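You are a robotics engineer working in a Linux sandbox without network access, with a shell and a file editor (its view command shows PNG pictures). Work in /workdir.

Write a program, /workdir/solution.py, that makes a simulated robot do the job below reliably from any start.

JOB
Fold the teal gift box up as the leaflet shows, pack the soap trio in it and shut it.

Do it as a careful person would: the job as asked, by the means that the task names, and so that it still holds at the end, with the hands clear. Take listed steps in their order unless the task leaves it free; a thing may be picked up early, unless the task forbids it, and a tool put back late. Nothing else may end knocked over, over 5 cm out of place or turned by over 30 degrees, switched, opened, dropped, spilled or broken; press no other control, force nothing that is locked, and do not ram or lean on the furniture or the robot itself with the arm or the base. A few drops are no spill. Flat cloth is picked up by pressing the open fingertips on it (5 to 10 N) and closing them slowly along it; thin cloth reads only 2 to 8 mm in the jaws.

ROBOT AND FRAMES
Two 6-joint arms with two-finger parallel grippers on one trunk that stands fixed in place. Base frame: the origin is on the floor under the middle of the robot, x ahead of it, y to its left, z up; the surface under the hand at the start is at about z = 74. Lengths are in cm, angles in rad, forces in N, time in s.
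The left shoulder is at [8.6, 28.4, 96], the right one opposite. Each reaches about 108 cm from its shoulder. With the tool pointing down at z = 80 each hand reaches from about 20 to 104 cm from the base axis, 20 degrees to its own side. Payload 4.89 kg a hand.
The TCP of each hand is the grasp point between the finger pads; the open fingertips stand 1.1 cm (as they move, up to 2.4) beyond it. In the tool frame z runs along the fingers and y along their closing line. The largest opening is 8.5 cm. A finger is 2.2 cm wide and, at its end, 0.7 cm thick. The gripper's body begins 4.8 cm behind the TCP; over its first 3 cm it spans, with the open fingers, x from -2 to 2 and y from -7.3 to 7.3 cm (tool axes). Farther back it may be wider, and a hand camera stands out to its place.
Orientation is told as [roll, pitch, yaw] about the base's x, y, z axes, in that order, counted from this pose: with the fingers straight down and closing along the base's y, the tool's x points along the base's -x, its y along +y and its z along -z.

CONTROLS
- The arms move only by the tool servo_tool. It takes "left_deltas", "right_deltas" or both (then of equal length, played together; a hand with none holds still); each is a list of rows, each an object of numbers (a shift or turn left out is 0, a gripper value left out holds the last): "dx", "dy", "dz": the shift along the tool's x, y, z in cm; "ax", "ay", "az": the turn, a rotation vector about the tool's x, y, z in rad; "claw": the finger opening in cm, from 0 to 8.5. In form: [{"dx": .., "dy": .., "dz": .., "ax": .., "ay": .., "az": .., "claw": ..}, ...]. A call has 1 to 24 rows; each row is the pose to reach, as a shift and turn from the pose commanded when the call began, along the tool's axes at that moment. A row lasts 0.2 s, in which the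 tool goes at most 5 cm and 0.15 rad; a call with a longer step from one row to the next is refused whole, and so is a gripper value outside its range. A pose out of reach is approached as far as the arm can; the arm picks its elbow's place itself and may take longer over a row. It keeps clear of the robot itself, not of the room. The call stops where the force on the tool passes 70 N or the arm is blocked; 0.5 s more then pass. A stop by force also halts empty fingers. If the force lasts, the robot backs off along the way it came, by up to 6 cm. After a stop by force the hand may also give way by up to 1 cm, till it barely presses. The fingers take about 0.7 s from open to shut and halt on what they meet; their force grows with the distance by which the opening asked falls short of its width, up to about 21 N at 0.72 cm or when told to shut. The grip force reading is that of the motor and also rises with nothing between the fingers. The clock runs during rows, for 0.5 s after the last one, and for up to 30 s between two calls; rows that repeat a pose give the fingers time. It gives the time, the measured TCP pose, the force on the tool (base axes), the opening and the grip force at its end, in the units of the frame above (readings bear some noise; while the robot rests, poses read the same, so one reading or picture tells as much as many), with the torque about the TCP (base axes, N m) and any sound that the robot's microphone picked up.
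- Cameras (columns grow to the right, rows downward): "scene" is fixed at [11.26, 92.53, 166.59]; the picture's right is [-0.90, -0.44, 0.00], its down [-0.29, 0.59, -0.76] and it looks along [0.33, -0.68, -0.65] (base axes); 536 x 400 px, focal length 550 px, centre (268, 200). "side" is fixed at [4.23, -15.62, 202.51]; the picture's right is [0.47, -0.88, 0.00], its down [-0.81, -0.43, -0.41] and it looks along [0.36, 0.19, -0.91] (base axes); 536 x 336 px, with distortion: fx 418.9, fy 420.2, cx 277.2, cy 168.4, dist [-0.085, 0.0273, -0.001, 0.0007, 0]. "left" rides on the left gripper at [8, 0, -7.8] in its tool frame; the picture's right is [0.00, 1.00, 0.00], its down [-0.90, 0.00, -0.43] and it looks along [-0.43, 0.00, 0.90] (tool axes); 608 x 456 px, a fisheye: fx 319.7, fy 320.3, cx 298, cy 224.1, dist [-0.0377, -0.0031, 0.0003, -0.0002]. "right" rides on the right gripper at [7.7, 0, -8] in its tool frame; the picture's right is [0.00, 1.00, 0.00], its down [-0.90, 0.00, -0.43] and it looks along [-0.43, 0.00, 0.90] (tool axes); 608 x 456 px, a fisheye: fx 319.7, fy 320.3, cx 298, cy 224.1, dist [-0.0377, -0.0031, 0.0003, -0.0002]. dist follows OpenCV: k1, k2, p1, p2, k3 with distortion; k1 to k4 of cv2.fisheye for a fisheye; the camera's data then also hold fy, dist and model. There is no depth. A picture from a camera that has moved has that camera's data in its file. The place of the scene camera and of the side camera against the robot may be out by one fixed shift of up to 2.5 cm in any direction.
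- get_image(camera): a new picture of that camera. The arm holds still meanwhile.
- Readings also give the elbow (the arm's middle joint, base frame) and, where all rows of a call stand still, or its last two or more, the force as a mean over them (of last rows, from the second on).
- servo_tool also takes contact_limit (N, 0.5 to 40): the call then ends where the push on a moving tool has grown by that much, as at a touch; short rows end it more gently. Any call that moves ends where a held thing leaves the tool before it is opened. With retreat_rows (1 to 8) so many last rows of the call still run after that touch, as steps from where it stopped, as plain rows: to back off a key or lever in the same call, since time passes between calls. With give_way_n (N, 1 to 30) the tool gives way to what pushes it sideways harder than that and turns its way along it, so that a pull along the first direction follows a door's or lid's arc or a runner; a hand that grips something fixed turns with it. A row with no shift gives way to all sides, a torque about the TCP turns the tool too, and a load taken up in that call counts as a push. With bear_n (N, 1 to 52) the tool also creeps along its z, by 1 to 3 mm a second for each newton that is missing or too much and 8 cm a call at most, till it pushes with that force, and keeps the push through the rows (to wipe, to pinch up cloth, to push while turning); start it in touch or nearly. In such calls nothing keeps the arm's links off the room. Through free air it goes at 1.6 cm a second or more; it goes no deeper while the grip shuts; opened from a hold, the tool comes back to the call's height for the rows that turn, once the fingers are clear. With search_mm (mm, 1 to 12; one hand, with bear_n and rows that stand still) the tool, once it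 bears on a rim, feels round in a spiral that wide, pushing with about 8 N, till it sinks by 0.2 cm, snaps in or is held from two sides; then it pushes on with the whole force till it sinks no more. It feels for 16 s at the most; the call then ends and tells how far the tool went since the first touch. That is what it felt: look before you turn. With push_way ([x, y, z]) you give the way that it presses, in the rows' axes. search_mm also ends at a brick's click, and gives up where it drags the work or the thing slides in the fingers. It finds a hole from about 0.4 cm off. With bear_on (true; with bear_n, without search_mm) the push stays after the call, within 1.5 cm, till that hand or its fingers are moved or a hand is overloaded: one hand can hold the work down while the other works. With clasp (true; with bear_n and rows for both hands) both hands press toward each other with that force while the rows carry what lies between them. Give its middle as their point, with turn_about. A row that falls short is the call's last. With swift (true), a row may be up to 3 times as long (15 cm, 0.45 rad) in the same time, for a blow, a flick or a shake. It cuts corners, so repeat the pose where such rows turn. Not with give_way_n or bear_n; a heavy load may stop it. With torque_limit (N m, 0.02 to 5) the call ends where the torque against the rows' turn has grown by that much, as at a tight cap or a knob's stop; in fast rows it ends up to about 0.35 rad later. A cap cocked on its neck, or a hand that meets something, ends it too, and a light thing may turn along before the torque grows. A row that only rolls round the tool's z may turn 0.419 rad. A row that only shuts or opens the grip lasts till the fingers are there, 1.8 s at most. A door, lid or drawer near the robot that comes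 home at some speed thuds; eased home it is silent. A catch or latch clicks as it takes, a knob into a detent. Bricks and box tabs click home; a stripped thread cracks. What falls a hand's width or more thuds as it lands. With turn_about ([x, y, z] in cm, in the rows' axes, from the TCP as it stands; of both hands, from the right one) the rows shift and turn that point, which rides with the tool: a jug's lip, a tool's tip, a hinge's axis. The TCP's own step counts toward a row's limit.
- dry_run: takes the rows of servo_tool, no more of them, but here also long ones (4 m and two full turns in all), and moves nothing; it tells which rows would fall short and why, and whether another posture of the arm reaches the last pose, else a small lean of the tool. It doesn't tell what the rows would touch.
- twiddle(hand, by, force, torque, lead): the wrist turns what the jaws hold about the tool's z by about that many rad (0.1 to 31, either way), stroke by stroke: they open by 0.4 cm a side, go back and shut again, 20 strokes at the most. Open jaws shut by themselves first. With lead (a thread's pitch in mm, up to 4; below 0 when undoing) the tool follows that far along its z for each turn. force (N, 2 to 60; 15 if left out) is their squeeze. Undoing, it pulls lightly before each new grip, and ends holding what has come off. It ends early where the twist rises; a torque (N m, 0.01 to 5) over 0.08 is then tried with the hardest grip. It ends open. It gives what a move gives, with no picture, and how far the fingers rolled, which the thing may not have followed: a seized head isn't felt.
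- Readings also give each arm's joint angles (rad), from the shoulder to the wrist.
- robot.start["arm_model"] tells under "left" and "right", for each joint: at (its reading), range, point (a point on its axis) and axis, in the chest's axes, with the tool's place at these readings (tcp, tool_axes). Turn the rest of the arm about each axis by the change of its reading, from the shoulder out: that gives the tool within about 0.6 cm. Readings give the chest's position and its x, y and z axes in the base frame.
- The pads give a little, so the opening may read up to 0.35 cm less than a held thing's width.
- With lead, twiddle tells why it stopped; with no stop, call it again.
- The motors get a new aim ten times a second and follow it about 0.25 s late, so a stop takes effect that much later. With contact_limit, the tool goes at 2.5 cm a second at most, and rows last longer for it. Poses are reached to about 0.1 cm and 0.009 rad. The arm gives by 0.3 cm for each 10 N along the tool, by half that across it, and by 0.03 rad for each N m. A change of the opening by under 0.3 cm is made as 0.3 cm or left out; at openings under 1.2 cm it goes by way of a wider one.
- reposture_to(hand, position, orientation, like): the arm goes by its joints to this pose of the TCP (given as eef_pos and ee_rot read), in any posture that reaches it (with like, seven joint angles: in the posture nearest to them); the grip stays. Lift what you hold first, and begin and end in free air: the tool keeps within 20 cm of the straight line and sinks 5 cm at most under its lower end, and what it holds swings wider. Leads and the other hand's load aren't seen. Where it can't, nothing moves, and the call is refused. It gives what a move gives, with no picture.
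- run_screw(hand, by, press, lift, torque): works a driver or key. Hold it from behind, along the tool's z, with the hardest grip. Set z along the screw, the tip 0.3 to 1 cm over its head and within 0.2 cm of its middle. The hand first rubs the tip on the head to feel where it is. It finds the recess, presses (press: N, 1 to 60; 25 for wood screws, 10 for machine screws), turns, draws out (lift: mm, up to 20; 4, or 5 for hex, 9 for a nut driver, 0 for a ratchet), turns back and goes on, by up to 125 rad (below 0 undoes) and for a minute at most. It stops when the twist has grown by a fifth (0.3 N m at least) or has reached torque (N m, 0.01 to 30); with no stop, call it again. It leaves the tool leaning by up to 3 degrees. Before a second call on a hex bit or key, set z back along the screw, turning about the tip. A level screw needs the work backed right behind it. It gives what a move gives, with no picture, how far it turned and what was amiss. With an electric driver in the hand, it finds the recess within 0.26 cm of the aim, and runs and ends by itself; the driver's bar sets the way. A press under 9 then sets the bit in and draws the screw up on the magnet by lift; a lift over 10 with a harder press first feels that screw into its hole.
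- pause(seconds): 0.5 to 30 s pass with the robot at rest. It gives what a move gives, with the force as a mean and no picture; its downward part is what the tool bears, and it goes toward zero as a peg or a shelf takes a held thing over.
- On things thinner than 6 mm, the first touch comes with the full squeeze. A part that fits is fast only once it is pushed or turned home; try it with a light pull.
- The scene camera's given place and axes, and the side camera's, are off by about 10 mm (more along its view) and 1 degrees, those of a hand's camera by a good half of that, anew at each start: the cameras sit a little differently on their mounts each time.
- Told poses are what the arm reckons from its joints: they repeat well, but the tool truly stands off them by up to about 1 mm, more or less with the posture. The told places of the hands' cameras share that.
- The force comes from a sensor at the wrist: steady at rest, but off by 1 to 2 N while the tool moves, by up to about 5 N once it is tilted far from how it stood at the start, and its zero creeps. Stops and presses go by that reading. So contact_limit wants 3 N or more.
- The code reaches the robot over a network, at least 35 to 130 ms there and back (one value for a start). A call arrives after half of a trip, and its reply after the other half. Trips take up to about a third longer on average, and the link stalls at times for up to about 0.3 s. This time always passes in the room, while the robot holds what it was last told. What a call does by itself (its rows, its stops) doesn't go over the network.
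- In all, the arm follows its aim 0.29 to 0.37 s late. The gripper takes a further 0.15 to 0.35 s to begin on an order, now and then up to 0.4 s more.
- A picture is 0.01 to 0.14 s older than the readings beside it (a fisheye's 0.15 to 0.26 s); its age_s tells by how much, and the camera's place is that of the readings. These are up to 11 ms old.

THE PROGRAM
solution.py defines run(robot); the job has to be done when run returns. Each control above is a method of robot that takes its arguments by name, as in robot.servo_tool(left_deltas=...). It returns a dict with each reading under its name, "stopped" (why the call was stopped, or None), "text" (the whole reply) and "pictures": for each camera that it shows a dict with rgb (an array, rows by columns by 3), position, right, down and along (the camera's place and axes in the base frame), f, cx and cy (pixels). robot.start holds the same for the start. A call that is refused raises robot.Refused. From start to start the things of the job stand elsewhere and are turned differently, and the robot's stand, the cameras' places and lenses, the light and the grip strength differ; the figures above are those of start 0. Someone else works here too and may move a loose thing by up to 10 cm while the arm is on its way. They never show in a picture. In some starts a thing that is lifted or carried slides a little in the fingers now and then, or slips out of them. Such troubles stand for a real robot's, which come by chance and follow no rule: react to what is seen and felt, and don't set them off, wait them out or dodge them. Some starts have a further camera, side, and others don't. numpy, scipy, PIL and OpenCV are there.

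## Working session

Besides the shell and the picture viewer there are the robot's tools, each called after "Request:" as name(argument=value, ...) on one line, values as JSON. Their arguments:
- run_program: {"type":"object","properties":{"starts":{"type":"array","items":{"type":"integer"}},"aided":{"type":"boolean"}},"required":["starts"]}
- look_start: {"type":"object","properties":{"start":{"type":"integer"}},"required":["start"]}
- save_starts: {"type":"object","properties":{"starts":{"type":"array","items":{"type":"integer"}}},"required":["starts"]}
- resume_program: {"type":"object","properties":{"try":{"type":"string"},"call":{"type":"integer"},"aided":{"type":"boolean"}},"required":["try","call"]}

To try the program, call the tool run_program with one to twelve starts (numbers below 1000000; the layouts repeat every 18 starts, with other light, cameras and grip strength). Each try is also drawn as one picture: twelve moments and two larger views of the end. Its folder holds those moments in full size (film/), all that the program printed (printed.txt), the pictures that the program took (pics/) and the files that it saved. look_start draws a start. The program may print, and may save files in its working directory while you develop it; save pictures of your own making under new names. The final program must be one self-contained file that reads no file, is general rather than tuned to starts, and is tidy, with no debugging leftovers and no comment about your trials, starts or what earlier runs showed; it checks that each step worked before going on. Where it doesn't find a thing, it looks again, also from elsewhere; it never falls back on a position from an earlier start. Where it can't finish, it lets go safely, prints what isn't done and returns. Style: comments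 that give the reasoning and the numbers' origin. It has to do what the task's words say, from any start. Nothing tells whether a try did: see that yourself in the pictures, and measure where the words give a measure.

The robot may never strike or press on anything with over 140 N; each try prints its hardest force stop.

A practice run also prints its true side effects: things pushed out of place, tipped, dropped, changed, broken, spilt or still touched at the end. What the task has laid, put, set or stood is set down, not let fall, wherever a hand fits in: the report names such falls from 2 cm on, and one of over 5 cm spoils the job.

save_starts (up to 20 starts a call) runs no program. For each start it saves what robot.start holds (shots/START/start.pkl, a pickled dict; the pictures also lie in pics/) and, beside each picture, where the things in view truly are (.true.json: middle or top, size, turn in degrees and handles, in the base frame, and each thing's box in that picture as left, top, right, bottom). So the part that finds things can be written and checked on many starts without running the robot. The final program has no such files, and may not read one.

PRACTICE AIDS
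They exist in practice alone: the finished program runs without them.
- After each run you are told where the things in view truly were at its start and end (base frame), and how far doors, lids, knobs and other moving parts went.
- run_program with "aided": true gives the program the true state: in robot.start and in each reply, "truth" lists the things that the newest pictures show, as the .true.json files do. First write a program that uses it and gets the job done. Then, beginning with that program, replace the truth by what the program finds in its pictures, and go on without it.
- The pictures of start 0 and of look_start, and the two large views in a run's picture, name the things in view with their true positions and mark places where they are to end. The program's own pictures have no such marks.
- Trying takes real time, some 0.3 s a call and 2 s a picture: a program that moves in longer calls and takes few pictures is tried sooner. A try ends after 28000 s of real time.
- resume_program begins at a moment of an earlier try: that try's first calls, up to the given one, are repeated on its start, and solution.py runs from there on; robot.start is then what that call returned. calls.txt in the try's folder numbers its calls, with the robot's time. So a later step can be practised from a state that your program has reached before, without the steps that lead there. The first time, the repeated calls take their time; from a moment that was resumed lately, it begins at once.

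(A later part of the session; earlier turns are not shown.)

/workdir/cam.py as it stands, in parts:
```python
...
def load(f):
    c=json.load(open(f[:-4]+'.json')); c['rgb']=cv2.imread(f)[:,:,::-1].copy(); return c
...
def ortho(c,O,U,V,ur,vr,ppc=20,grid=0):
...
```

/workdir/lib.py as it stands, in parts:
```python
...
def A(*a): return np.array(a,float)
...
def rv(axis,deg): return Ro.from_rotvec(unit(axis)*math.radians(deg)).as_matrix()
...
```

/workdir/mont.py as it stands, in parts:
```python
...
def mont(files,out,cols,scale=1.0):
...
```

```bash
cd /workdir && cat e1.py && cat mk.sh ll.sh cam.py mont.py && cat geo.py && ls runs | tail -12 && ls runs/056_start6 runs/056_start6/pics && ls shots/0 shots/0/*
```

```text
import json
def shot(g,tag,cams):
    N={}
    for c in cams:
        r=g.robot.get_image(camera=c); g.take_truth(r); N.update(g.new)
    g.new=N
    with open('truth.jsonl','a') as f: print(json.dumps(dict(tag=tag,T=N)),file=f)
    log(tag,[(k,N[k]['centre'],N[k].get('yaw')) for k in ('teal gift box','soap trio','leaflet') if k in N])
def run(robot):
    g=Rig(robot); B=rv(Z,-90)
    g.play({h:g.path(h,[((38,-22*side_of(h),106),B@D,0)],4,.14) for h in HANDS}); shot(g,'survey',HANDS+('scene',))
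    g.true_frame(); O=g.O.copy(); yaw=g.T['teal gift box']['yaw']
    setframe(g,(0,0,0),0)
    if O[0]>55:
        g.play({h:g.path(h,[((65,-22*side_of(h),106),B@D,0)],4,.14) for h in HANDS}); shot(g,'survey2',HANDS)
    x=min(g.T['leaflet']['centre'][0]-42.2,O[0]+5) if 'leaflet' in g.T else O[0]
    if O[0]>55: x=O[0]-4
    grab_soap(g); g.go('right',((x+12,-31,78),B@DS),((x+12,-31,76.75),),step=2); p,R=g.cmd('right'); g.go('right',*[(p,R,8.5)]*3,(p+12*Z,),((x,-26,94),B@D,0),step=4,turn=.14)
    h='left'; turn=-90-yaw; P=A(0,4,0); z=74.28+tipz(8.5)
    p=O+rv(Z,yaw)@P; p[2]=z; R=rv(Z,-turn/2)@B@D
    g.go(h,(p+12*Z,R,8.5),(p+1.2*Z,R),(p+1.2*Z,R),step=4,turn=.14); tare(g,h)
    g.go(h,(p-1*Z,R),step=.2,contact_limit=3); g.show('touch',[h])
    bear(g,h,[g.cmd(h)]*3,12,-Z); shot(g,'pressed',('right',))
    for k in range(3):
        g.true_frame(); O=g.O.copy(); yaw=math.degrees(math.atan2(g.M[1,0],g.M[0,0])); setframe(g,(0,0,0),0)
        p,R=g.cmd(h); Q=rv(Z,-90-yaw); q=A(x,0,74)+Q@(p-O)
        bear(g,h,[(q,Q@R)],12,-Z,step=.8,turn=.05); g.show('drag',[h]); shot(g,'dragged',('right',))
    p,R=g.cmd(h); g.go(h,(p+8*Z,R)); setframe(g,(x,0,74),-90); home(g,*HANDS); g.go2([(A(-22,0,20),D,0)],[(A(22,0,20),D,0)]); shot(g,'home',HANDS)
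    for tag,p,R in (('side',A(16,6,20),DS),('tilt',A(12,-2,16),lean(45,25,80))):
        g.go2(mirror([(p,R)],-1),[(p,R)],step=4,turn=.14); g.show(tag); shot(g,tag,HANDS)
#!/bin/bash
cd /workdir; cat lib.py "$@" > solution.py; python3 -m py_compile solution.py
#!/bin/bash
cd /workdir; d=$(ls -d runs/* | sort | tail -${2:-1} | head -1); echo $d; cat $d/log.txt | sed -E 's/array//g; s/ (F|B|LFe|RFe|LBe|RBe)=(8[6-9]|9[0-2])//g; s/ [RL]o=(89|9[01]) [RL]t=(8[5-9]|9[0-6]) [RL]i=(8[4-9]|9[0-5])//g; s/  +/ /g' | cut -c1-${1:-240}; tail -5 $d/printed.txt
import numpy as np, cv2, json
def load(f):
    c=json.load(open(f[:-4]+'.json')); c['rgb']=cv2.imread(f)[:,:,::-1].copy(); return c
def project(c,P):
    d=np.asarray(P,float)-np.array(c['position'])
    x=d@np.array(c['right']);y=d@np.array(c['down']);z=d@np.array(c['along'])
    if c.get('model')=='fisheye':
        r=np.hypot(x,y); t=np.arctan2(r,z); k=c['dist']; t2=t*t
        td=t*(1+t2*(k[0]+t2*(k[1]+t2*(k[2]+t2*k[3])))); s=td/np.maximum(r,1e-9); a,b=x*s,y*s
    else:
        a,b=x/z,y/z
        if 'dist' in c:
            k1,k2,p1,p2,k3=c['dist']; r2=a*a+b*b; s=1+r2*(k1+r2*(k2+r2*k3))
            a,b=a*s+2*p1*a*b+p2*(r2+2*a*a),b*s+p1*(r2+2*b*b)+2*p2*a*b
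    return np.stack([c['cx']+c['f']*a,c['cy']+c.get('fy',c['f'])*b],-1)
def ortho(c,O,U,V,ur,vr,ppc=20,grid=0):
    us=np.arange(ur[0],ur[1],1/ppc); vs=np.arange(vr[1],vr[0],-1/ppc)
    P=np.array(O)+us[None,:,None]*np.array(U)+vs[:,None,None]*np.array(V)
    q=project(c,P).astype(np.float32)
    im=cv2.remap(c['rgb'],q[...,0],q[...,1],cv2.INTER_CUBIC)[:,:,::-1].copy()
    if grid:
        ov=im.copy()
        for u in range(int(np.ceil(ur[0])),int(ur[1])+1,grid):
            x=int(round((u-ur[0])*ppc)); cv2.line(ov,(x,0),(x,im.shape[0]),(0,255,255) if u%5==0 else (255,255,255),1)
            if u%5==0: cv2.putText(im,str(u),(x+2,12),0,.45,(0,0,255),2)
        for v in range(int(np.ceil(vr[0])),int(vr[1])+1,grid):
            y=int(round((vr[1]-v)*ppc)); cv2.line(ov,(0,y),(im.shape[1],y),(0,255,255) if v%5==0 else (255,255,255),1)
            if v%5==0: cv2.putText(im,str(v),(2,y-2),0,.45,(0,0,255),2)
        im=cv2.addWeighted(im,.75,ov,.25,0)
    return im
import cv2, numpy as np, sys
def mont(files,out,cols,scale=1.0):
    ims=[cv2.imread(f) if isinstance(f,str) else f for f in files]
    ims=[cv2.resize(i,None,fx=scale,fy=scale,interpolation=cv2.INTER_AREA if scale<1 else cv2.INTER_CUBIC) for i in ims]
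    h=max(i.shape[0] for i in ims); w=max(i.shape[1] for i in ims)
    rows=(len(ims)+cols-1)//cols
    M=np.zeros((rows*h,cols*w,3),np.uint8)
    for k,i in enumerate(ims):
        r,c=divmod(k,cols); M[r*h:r*h+i.shape[0],c*w:c*w+i.shape[1]]=i
    cv2.imwrite(out,M)
if __name__=='__main__':
    mont(sys.argv[4:],sys.argv[1],int(sys.argv[2]),float(sys.argv[3]))
# offline clearance model: arms as capsules, gripper as boxes, blank as point cloud
import pickle, numpy as np, cv2
from lib import *
AM=pickle.load(open('/workdir/shots/0/start.pkl','rb'))['arm_model']
CH=A(0,0,96); J=[0,1,3,4,5,6]
def fk(h,q):
    m=AM[h]; R=np.eye(3); t=np.zeros(3); P=[];X=[]
    for j,a in zip(J,q):
        p=A(*m['point'][j]); ax=unit(m['axis'][j]); P.append(R@p+t+CH); X.append(R@ax)
        Q=Ro.from_rotvec(ax*(a-m['at'][j])).as_matrix(); t=t+R@(p-Q@p); R=R@Q
    return R@A(*m['tcp'])+t+CH, R@np.array(m['tool_axes']).T, P, X
def ik(h,p,R,q=None):
    q=np.array([AM[h]['at'][j] for j in J]) if q is None else q.copy()
    p0,Ra,_,_=fk(h,q); dv=Ro.from_matrix(R@Ra.T).as_rotvec()
    for f in list(np.linspace(0.05,1,20))+[1]*8:
        pt=p0+(p-p0)*f; Rt=Ro.from_rotvec(dv*f).as_matrix()@Ra
        c,Rc,P,X=fk(h,q); e=np.r_[pt-c,30*Ro.from_matrix(Rt@Rc.T).as_rotvec()]
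        Jm=np.array([np.r_[np.cross(x,c-o),30*x] for o,x in zip(P,X)]).T
        q+=np.linalg.solve(Jm.T@Jm+.01*np.eye(6),Jm.T@e)
    lim=min(min(a-AM[h]['range'][j][0],AM[h]['range'][j][1]-a) for j,a in zip(J,q))
    return q,np.linalg.norm(e),lim
def caps(h,q):
    c,R,P,X=fk(h,q); n=unit(P[1]-P[0]); z=R[:,2]
    off=(P[2]-P[1])@n; el=P[2]-n*off; w1=P[3]; fa=w1+n*((P[2]-w1)@n)
    w1c=w1+n*((P[5]-w1)@n); d=unit(P[5]-w1c)
    return [(P[0]-16*Z,P[0]+2*Z,6),(P[0],P[1]+1*n,6),(P[1],el,5.5),(el+1*n,P[2],6),(P[2],fa,4.3),(fa-1.5*n,w1c,4),(w1c-2*d,P[5],4),(P[5]-2*z,c-13*z,4)]
def boxes(w):
    t=tipz(w); B=[]; ym=6.5+1.3*w/8.5
    for s in (-1,1):
        f=lambda x,y0,y1,z0,z1:B.append((A(0,s*(y0+y1)/2,(z0+z1)/2),A(x,(y1-y0)/2,(z1-z0)/2)))
        f(1.1,w/2,w/2+.8,t-.5,t); f(1.1,w/2,w/2+1.3,t-4.2,t-.5)
        for k in range(5):
            z1=t-4.2-k*(t+3.3)/5; z0=z1-(t+3.3)/5
            f(1.5 if k<3 else 2,w/2*(1-k/5),w/2+2.7+(ym-w/2-2.7)*(k+.7)/5,z0,z1)
        f(2,0,ym,-9.3,-7.5)
    B+=[(A(0,0,-7),A(2,3,2.2)),(A(0,0,-11.7),A(3.6,3.6,2.5)),(A(8.4,0,-10.2),A(1.9,2.1,2.25)),(A(5,0,-12.5),A(2,1.5,1)),(A(-4.5,0,-10),A(1.5,2.5,2.2))]
    return B
def sdf(w,p,R,P,skip=0):
    Q=(P-p)@R; d=np.full(len(P),99.)
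    for i,(c,hs) in enumerate(boxes(w)):
        if skip and i<16 and i%8<2: continue
        q=np.abs(Q-c)-hs; d=np.minimum(d,np.linalg.norm(np.maximum(q,0),axis=1)+np.minimum(q.max(1),0))
    return d
def gpts(w,p,R):
    g=np.array([(a,b,c) for a in (-1,0,1) for b in (-1,0,1) for c in (-1,0,1)])
    return np.concatenate([c+g*hs for c,hs in boxes(w)])@R.T+p
def cpts(C): return np.concatenate([np.column_stack([np.linspace(a,b,12),np.full(12,r)]) for a,b,r in C])
def mir(P,s): return [(s*u,v) for u,v in P]
def panels(a):
    g=lambda k:a.get(k,0); out={}
    def child(T,pt,ax,deg):
        R,t=T; p=A(pt[0],pt[1],.14); Q=rv(ax,deg); return R@Q, t+R@(p-Q@p)
    def put(k,T,poly): out[k]=np.array([(u,v,.14) for u,v in poly])@T[0].T+T[1]
    I=(np.eye(3),np.zeros(3)); put('floor',I,[(-9.32,-5.63),(9.32,-5.63),(9.32,5.65),(-9.32,5.65)])
    for k,sv in (('F',-1),('B',1)):
        T=child(I,(0,5.64*sv),U*sv,g(k)); put(k,T,[(-8.99,5.64*sv),(8.99,5.64*sv),(8.99,10.94*sv),(-8.99,10.94*sv)])
        for n,s in (('L',-1),('R',1)):
            E=child(T,(8.99*s,0),-V*s,g(n+k+'e')); put(n+k+'e',E,[(s*u,sv*v) for u,v in ((8.99,5.85),(13.97,5.85),(13.97,9.05),(11.8,10.45),(8.99,10.65))])
    L=child(T,(0,10.95),U,g('lid')); put('lid',L,[(-8.19,10.95),(8.19,10.95),(8.19,21.92),(-8.19,21.92)])
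    put('tuck',child(L,(0,21.92),U,g('tuck')),[(-7.9,21.92),(7.9,21.92),(7.9,25),(6.4,26.55),(-6.4,26.55),(-7.9,25)])
    for n,s in (('L',-1),('R',1)):
        put(n+'w',child(L,(8.19*s,0),-V*s,g(n+'w')),mir([(8.19,11.3),(11,13),(12.5,15),(12.9,19.5),(8.19,21.3)],s))
        T=I
        for k,u0,u1,hv in (('o',9.32,14.62,5.8),('t',14.62,15.31,5.6),('i',15.31,20.35,5.3)):
            T=child(T,(u0*s,0),-V*s,g(n+k)); put(n+k,T,mir([(u0,-hv),(u1,-hv),(u1,hv),(u0,hv)],s))
    return out
def ppts(P):
    c=P.mean(0); E=np.concatenate([np.linspace(a,b,max(2,int(np.linalg.norm(a-b)/.5))) for a,b in zip(P,np.roll(P,-1,0))])
    return np.concatenate([c+(E-c)*f for f in (1,.8,.6,.4,.2)])
M0=rv(Z,-90)
def check(tag,L=None,Rr=None,ang={},O=(38,12,74),leaf=31,thr=1.5,out=None):
    O=A(*O); G={};s=tag+':'; PN=panels(ang)
    for h,x in (('left',L),('right',Rr)):
        if x is None: continue
        p,R,w=x; p=A(*p); q,e,lim=ik(h,O+M0@p,M0@R); C=[(M0.T@(a-O),M0.T@(b-O),r) for a,b,r in caps(h,q)]
        G[h]=(p,R,w,C,gpts(w,p,R)); s+=f" {h[0]}["+(f' UNREACH {e:.1f}' if e>.1 else '')+(f' lim {lim:.2f}' if lim<.3 else '')
        for k,P in PN.items():
            Q=ppts(P); d=sdf(w,p,R,Q,1).min()-.14
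            if d<thr: s+=f' {k}:{d:.1f}'
            d=sdf(w,p,R,Q).min()-.14
            if d<.3: s+=f' ({k}:{d:.1f})'
        S=cpts(C[4:]); Pn=np.r_[np.column_stack([G[h][4],np.zeros(len(G[h][4]))]),S]
        d=(Pn[:,2]-Pn[:,3])[27*16:].min()
        if d<3: s+=f' table:{d:.1f}'
        dl=np.maximum((leaf+Pn[:,2]*.36-Pn[:,1])*.94,Pn[:,2]-26.5)-Pn[:,3]
        if dl.min()<3: s+=f' leaf:{dl.min():.1f}'
        X=Pn[:,1]+O[0]-Pn[:,3]; db=np.maximum(X-15,Pn[:,2]-Pn[:,3]-7)
        if db.min()<4: s+=f' beam:{db.min():.1f}'
        S0=cpts(C[:3]); d=(np.linalg.norm(Pn[:,None,:3]-S0[None,:,:3],axis=2)-Pn[:,None,3]-S0[None,:,3])[np.r_[:len(G[h][4]),-24:0]].min()
        if d<5: s+=f' self:{d:.1f}'
        s+=']'
    if len(G)==2:
        a,b=G['left'],G['right']; Sa,Sb=cpts(a[3]),cpts(b[3])
        gg=min(sdf(a[2],a[0],a[1],b[4]).min(),sdf(b[2],b[0],b[1],a[4]).min())
        aa=(np.linalg.norm(Sa[:,None,:3]-Sb[None,:,:3],axis=2)-Sa[:,None,3]-Sb[None,:,3]).min()
        ga=min((sdf(a[2],a[0],a[1],Sb[:,:3])-Sb[:,3]).min(),(sdf(b[2],b[0],b[1],Sa[:,:3])-Sa[:,3]).min())
        s+=f' grip-grip {gg:.1f} grip-arm {ga:.1f} arm-arm {aa:.1f}'
    print(s)
048_start1
049_start1
050_start1
051_start1
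052_start1
053_start1
054_start1
055_start1
056_start11
056_start17
056_start6
056_start7
runs/056_start6:
calls.txt
film
film.png
log.txt
pics
printed.txt
solution.py
truth.jsonl

runs/056_start6/pics:
000_left.json
000_left.png
000_right.json
000_right.png
000_scene.json
000_scene.png
000_side.json
000_side.png
002_left.json
002_left.png
003_right.json
003_right.png
004_scene.json
004_scene.png
006_left.json
006_left.png
007_right.json
007_right.png
019_right.json
019_right.png
022_right.json
022_right.png
024_right.json
024_right.png
026_right.json
026_right.png
031_left.json
031_left.png
032_right.json
032_right.png
035_left.json
035_left.png
036_right.json
036_right.png
038_left.json
038_left.png
039_right.json
039_right.png
shots/0/start.pkl

shots/0:
pics
start.pkl

shots/0/pics:
000_left.json
000_left.png
000_left.true.json
000_right.json
000_right.png
000_right.true.json
000_scene.json
000_scene.png
000_scene.true.json
000_side.json
000_side.png
000_side.true.json
```

View /workdir/start0/pics/000_scene.png

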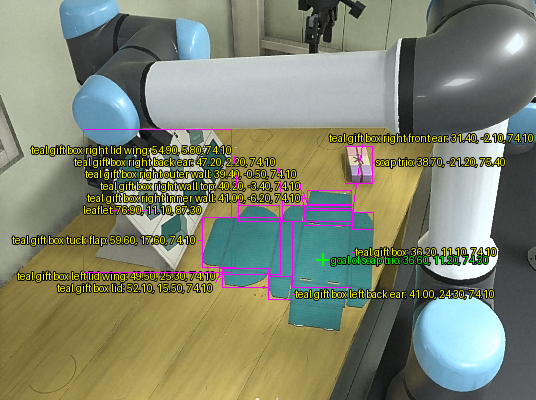

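```bash
cd /workdir && cat runs/056_start11/log.txt | cut -c1-220; ls runs/056_start11/pics runs/056_start17/pics | tr '\n' ' '; python3 mont.py v/a.png 4 0.6 $(ls runs/056_start11/pics/*_left.png runs/056_start11/pics/*_right.png | sort)
```

```text
survey [('teal gift box', [31.5, 12.4, 74.1], -97.0), ('soap trio', [41.8, -17.0, 75.4], 92.0)]
[3] soap | r p=[-0.   -0.02  2.73] e=[-0.   -0.02  0.03] er=0.002 F=[-0.1 -0.5  0.2] w=5.4  
[8] touch | l p=[35.5  11.87 75.37] e=[0.   0.02 0.03] er=0.005 F=[0.  0.5 1.6] w=8.51 stopped in row 9 (left hand): the force on the tool changed  
pressed [('teal gift box', [31.5, 12.4, 74.1], -97.0), ('soap trio', [42.1, -30.9, 75.4], 90.0)]
[10] drag | l p=[34.23  0.09 75.27] e=[0.01 0.06 0.27] er=0.019 F=[0.7 3.6 9.6] w=8.66  
dragged [('teal gift box', [30.3, 2.9, 74.1], -92.0), ('soap trio', [42.1, -30.9, 75.4], 90.0)]
[11] drag | l p=[34.09 -2.65 75.28] e=[0.02 0.08 0.37] er=0.017 F=[ 1.1  5.3 13. ] w=8.7  
dragged [('teal gift box', [30.1, 0.7, 74.1], -91.0), ('soap trio', [42.1, -30.9, 75.4], 90.0)]
[12] drag | l p=[34.13 -3.27 75.28] e=[0.   0.07 0.4 ] er=0.015 F=[ 0.2  4.5 14. ] w=8.66  
dragged [('teal gift box', [30.1, 0.2, 74.1], -90.0), ('soap trio', [42.1, -30.9, 75.4], 90.0)]
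   STOP stopped in row 3 (left hand): the held thing left the tool; the commanded pose is now the measured one
home [('teal gift box', [30.1, 0.2, 74.1], -90.0), ('soap trio', [42.1, -30.9, 75.4], 90.0)]
[17] side | l p=[-15.99   6.01  19.98] e=[ 0.01  0.01 -0.02] er=0.008 F=[0.  0.5 0.5] w=0.0 | r p=[15.97  5.96 19.93] e=[-0.03 -0.04 -0.07] er=0.002 F=[ 0.2 -0.4  0. ] w=0.0  
side [('teal gift box', [30.1, 0.2, 74.1], -90.0), ('soap trio', [42.1, -30.9, 75.4], 90.0)]
[18] tilt | l p=[-12.04  -2.04  16.01] e=[-0.04 -0.04  0.01] er=0.010 F=[-0.7 -0.2  0.6] w=0.0 | r p=[11.96 -1.95 16.02] e=[-0.04  0.05  0.02] er=0.004 F=[-0.3 -0.9 -0.2] w=0.0  
tilt [('teal gift box', [30.1, 0.2, 74.1], -90.0), ('soap trio', [42.1, -30.9, 75.4], 90.0)]
runs/056_start11/pics: 000_left.json 000_left.png 000_right.json 000_right.png 000_scene.json 000_scene.png 000_side.json 000_side.png 002_left.json 002_left.png 003_right.json 003_right.png 004_scene.json 004_scene.png 016_right.json 016_right.png 019_right.json 019_right.png 021_right.json 021_right.png 023_right.json 023_right.png 029_left.json 029_left.png 030_right.json 030_right.png 032_left.json 032_left.png 033_right.json 033_right.png 036_left.json 036_left.png 037_right.json 037_right.png  runs/056_start17/pics: 000_left.json 000_left.png 000_right.json 000_right.png 000_scene.json 000_scene.png 000_side.json 000_side.png 002_left.json 002_left.png 003_right.json 003_right.png 004_scene.json 004_scene.png 016_right.json 016_right.png 018_right.json 018_right.png 021_right.json 021_right.png 023_right.json 023_right.png 028_left.json 028_left.png 029_right.json 029_right.png 031_left.json 031_left.png 032_right.json 032_right.png 035_left.json 035_left.png 036_right.json 036_right.png 
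```

View /workdir/v/a.png

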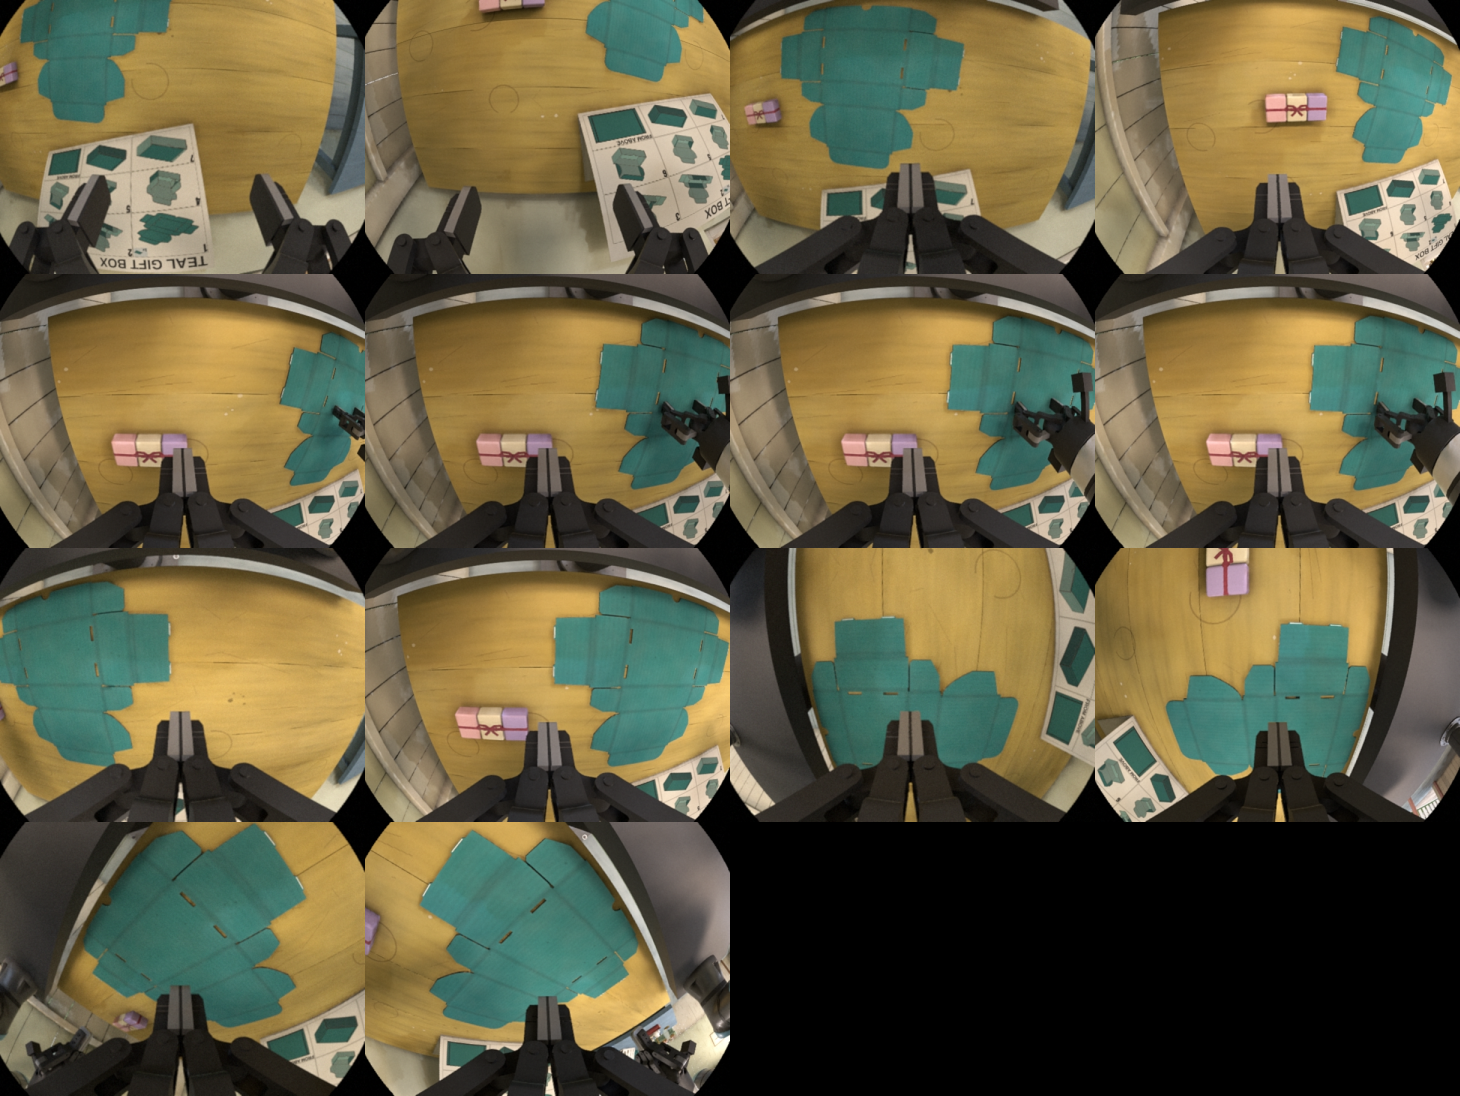

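```bash
cd /workdir && cat > t.py <<'EOF'
import json, numpy as np, cv2
from cam import *
from lib import rv,Z,A
T=[json.loads(l) for l in open('runs/056_start11/truth.jsonl')]
t=T[-1]['T']
print({k:(v.get('pivot'),v['centre'],v.get('size'),v.get('yaw')) for k,v in t.items()})
print(t['soap trio'])
c=load('runs/056_start11/pics/037_right.png')
M=rv(Z,-90.3)
im=ortho(c,A(30.1,.2,74.25),M[:,0],M[:,1],(-4,23),(-13,28),ppc=30,grid=1)
c=load('runs/056_start11/pics/030_right.png')
im2=ortho(c,A(30.1,.2,74.25),M[:,0],M[:,1],(-4,23),(-13,28),ppc=30,grid=1)
cv2.imwrite('v/a.png',np.hstack([im,im2]))
EOF
python3 t.py
```

```text
Traceback (most recent call last):
  File "/workdir/t.py", line 6, in <module>
    print({k:(v.get('pivot'),v['centre'],v.get('size'),v.get('yaw')) for k,v in t.items()})
                             ~^^^^^^^^^^
KeyError: 'centre'
```

View /workdir/v/a.png

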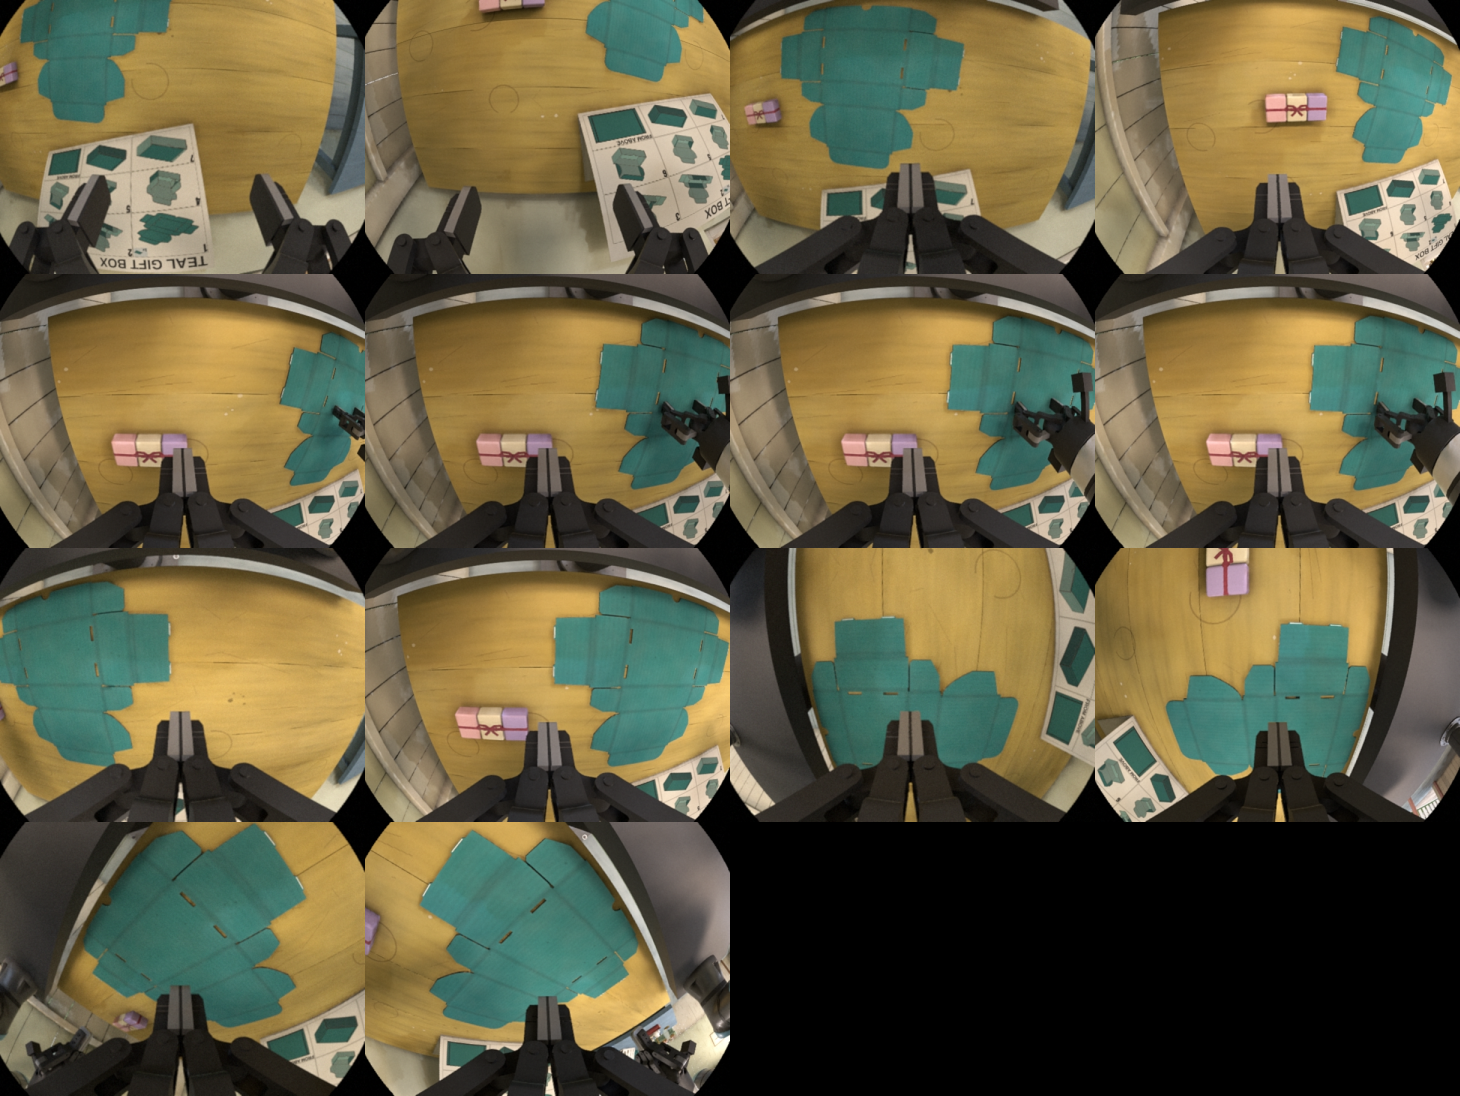

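```bash
cd /workdir && sed -i "s/v\['centre'\]/v.get('centre')/" t.py && python3 t.py
```

```text
{'teal gift box': (None, [30.1, 0.2, 74.1], [18.6, 11.3, 0.3], -90.0), 'soap trio': (None, [42.1, -30.9, 75.4], [12.6, 5.4, 2.8], 90.0), 'inside': (None, None, [14.2, 8.6], -90.0), 'right outer wall': ([30.0, -9.2, 74.1], [30.0, -11.8, 74.2], None, None), 'left outer wall': ([30.1, 9.5, 74.1], [30.2, 12.2, 74.2], None, None), 'right wall top': ([30.0, -14.5, 74.2], [30.0, -14.8, 74.2], None, None), 'left wall top': ([30.2, 14.8, 74.2], [30.2, 15.2, 74.2], None, None), 'right inner wall': ([30.0, -15.1, 74.2], [30.0, -17.7, 74.2], None, None), 'left front ear': ([21.8, 9.2, 74.2], [22.0, 11.7, 74.2], None, None), 'right front ear': ([21.7, -8.8, 74.2], [21.8, -11.2, 74.2], None, None), 'left inner wall': ([30.2, 15.5, 74.2], [30.2, 18.1, 74.2], None, None), 'right back ear': ([38.4, -8.9, 74.2], [38.2, -11.3, 74.2], None, None), 'left back ear': ([38.5, 9.1, 74.2], [38.3, 11.6, 74.2], None, None), 'front wall': ([24.4, 0.2, 74.1], [21.8, 0.2, 74.2], None, None), 'back wall': ([35.7, 0.1, 74.1], [38.4, 0.1, 74.2], None, None), 'right lid wing': ([46.3, -8.1, 74.2], [46.6, -10.0, 74.2], None, None)}
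{'name': 'soap trio', 'centre': [42.1, -30.9, 75.4], 'size': [12.6, 5.4, 2.8], 'yaw': 90.0, 'tilt': 0, 'foot_top_z': [74.0, 76.8]}
```

View /workdir/v/a.png

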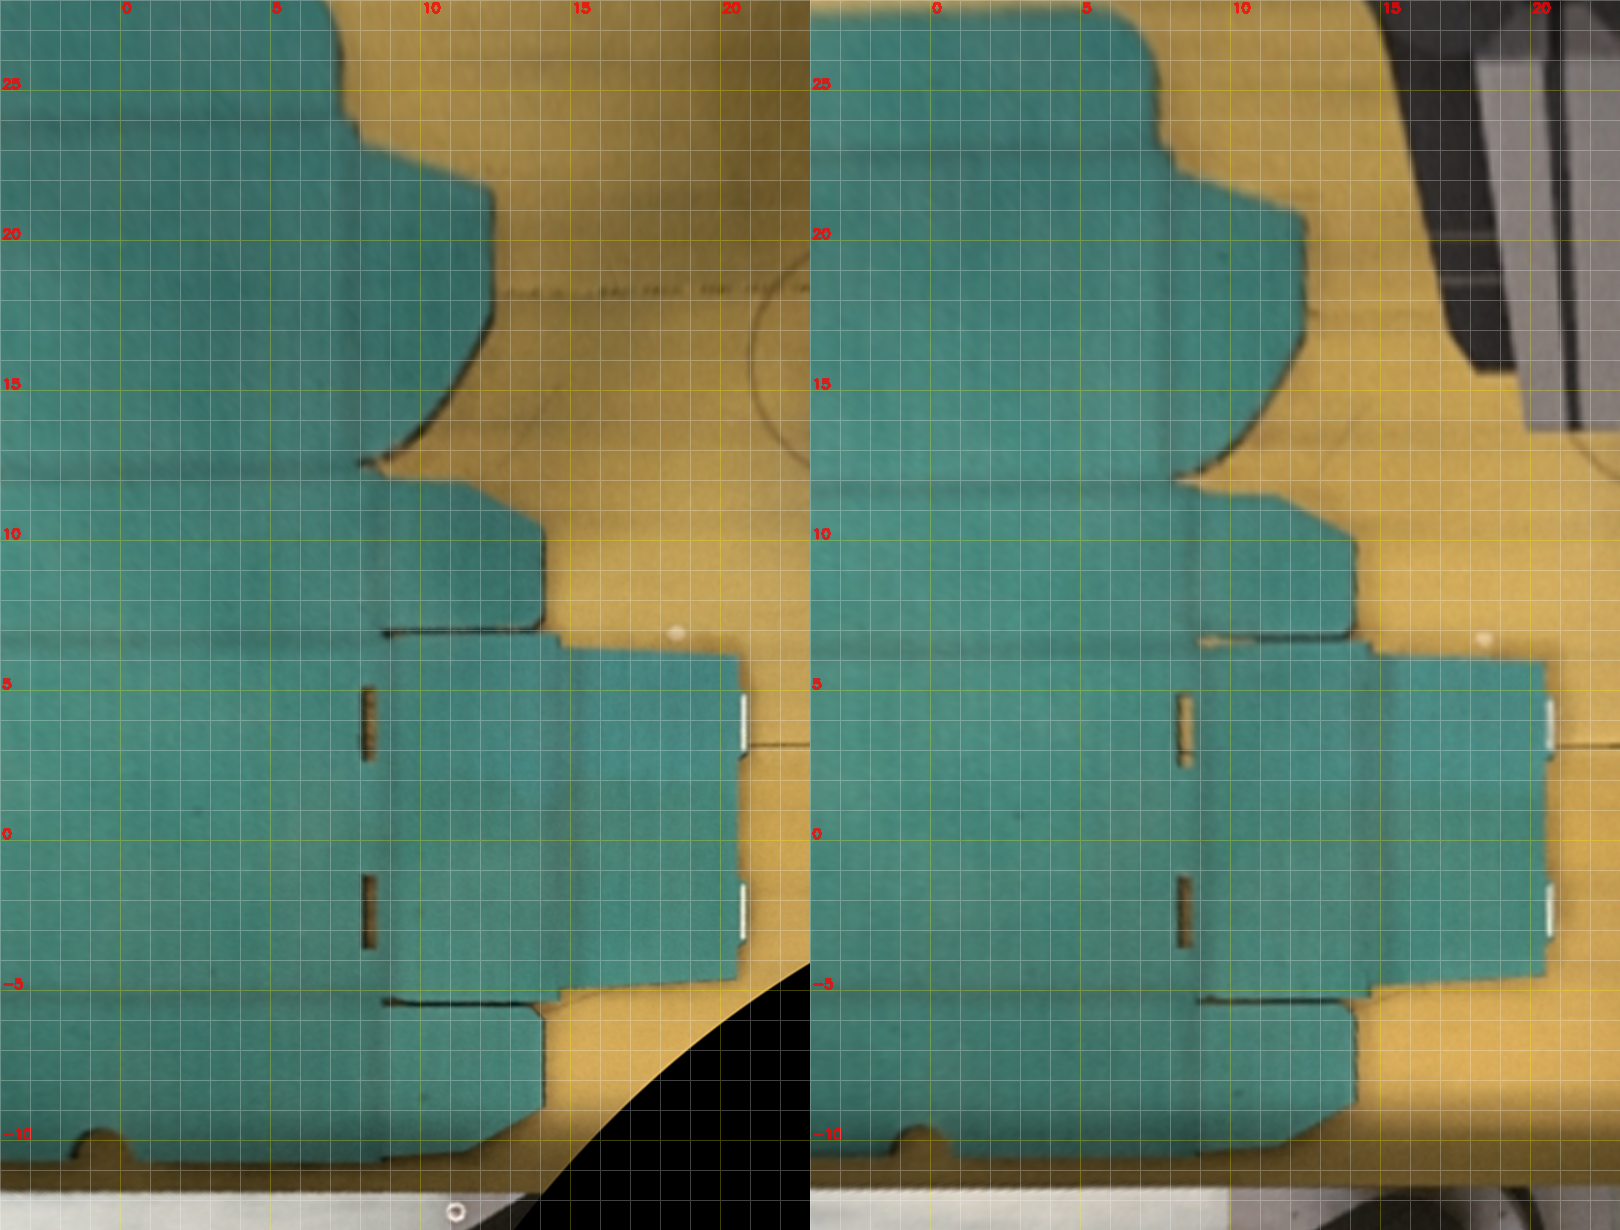

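```bash
cd /workdir && cat > t.py <<'EOF'
import json, numpy as np, cv2, glob
from cam import *
from mont import mont
ims=[]
for s in range(18):
    T={}
    for f in glob.glob(f'shots/{s}/pics/*.true.json'):
        d=json.load(open(f)); d=d['things'] if isinstance(d,dict) else d
        for t in d: T[t['name']]=t
    print(s,[(k[:4],T[k]['centre'][:2],T[k]['yaw']) for k in ('teal gift box','soap trio','leaflet') if k in T])
    c=load(f'shots/{s}/pics/000_scene.png')
    im=ortho(c,(0,0,74),(0,-1,0),(1,0,0),(-70,70),(0,130),ppc=2,grid=0)
    for x in range(0,130,20): cv2.line(im,(0,(130-x)*2),(280,(130-x)*2),(0,0,255),1); cv2.putText(im,str(x),(2,(130-x)*2-2),0,.35,(0,0,255),1)
    cv2.putText(im,str(s),(240,20),0,.6,(255,0,255),2)
    ims.append(im)
mont(ims,'v/a.png',6)
EOF
python3 t.py
```

```text
0 [('teal', [36.2, 11.1], -74.0), ('soap', [38.7, -21.2], 115.0), ('leaf', [76.9, 11.1], -79.0)]
1 [('teal', [39.3, 22.1], -88.0), ('soap', [49.3, -8.7], -147.0), ('leaf', [81.5, 4.7], -91.0)]
2 [('teal', [31.6, 16.9], -99.0), ('soap', [42.2, -14.7], 129.0), ('leaf', [78.1, 14.4], -90.0)]
3 [('teal', [34.5, 9.0], -108.0), ('soap', [44.5, -20.2], -88.0), ('leaf', [74.5, 20.4], -86.0)]
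4 [('teal', [37.4, 13.7], -102.0), ('soap', [40.7, -26.1], 121.0), ('leaf', [86.0, 3.6], -92.0)]
5 [('teal', [33.2, 17.2], -87.0), ('soap', [31.6, -17.4], -171.0), ('leaf', [76.7, 8.9], -91.0)]
6 [('teal', [77.3, 11.4], -69.0), ('soap', [81.0, -21.4], -41.0)]
7 [('teal', [42.8, 21.1], -15.0), ('soap', [34.3, -10.8], -141.0), ('leaf', [74.7, 9.3], -87.0)]
8 [('teal', [67.3, 10.7], -133.0), ('soap', [62.0, -16.8], -141.0)]
9 [('teal', [36.3, 21.9], -64.0), ('soap', [41.3, -13.3], -110.0), ('leaf', [75.9, 16.0], -97.0)]
10 [('teal', [37.4, 15.5], -50.0), ('soap', [28.7, -15.0], -106.0), ('leaf', [76.7, 13.0], -92.0)]
11 [('teal', [31.5, 12.4], -97.0), ('soap', [41.8, -17.0], 92.0), ('leaf', [72.3, 18.8], -79.0)]
12 [('teal', [39.0, 10.3], -74.0), ('soap', [53.6, -15.5], -149.0), ('leaf', [85.1, 19.0], -83.0)]
13 [('teal', [38.1, 16.4], -96.0), ('soap', [63.5, -7.1], -12.0)]
14 [('teal', [42.5, 16.5], -122.0), ('soap', [54.9, -9.7], -3.0), ('leaf', [79.9, 13.9], -90.0)]
15 [('teal', [49.0, 21.1], -41.0), ('soap', [56.2, -27.8], -109.0), ('leaf', [86.7, 16.2], -91.0)]
16 [('teal', [44.3, 18.9], -124.0), ('soap', [56.5, -22.8], -163.0), ('leaf', [81.4, 3.4], -89.0)]
17 [('teal', [37.8, 12.1], -124.0), ('soap', [46.7, -15.9], -94.0)]
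```

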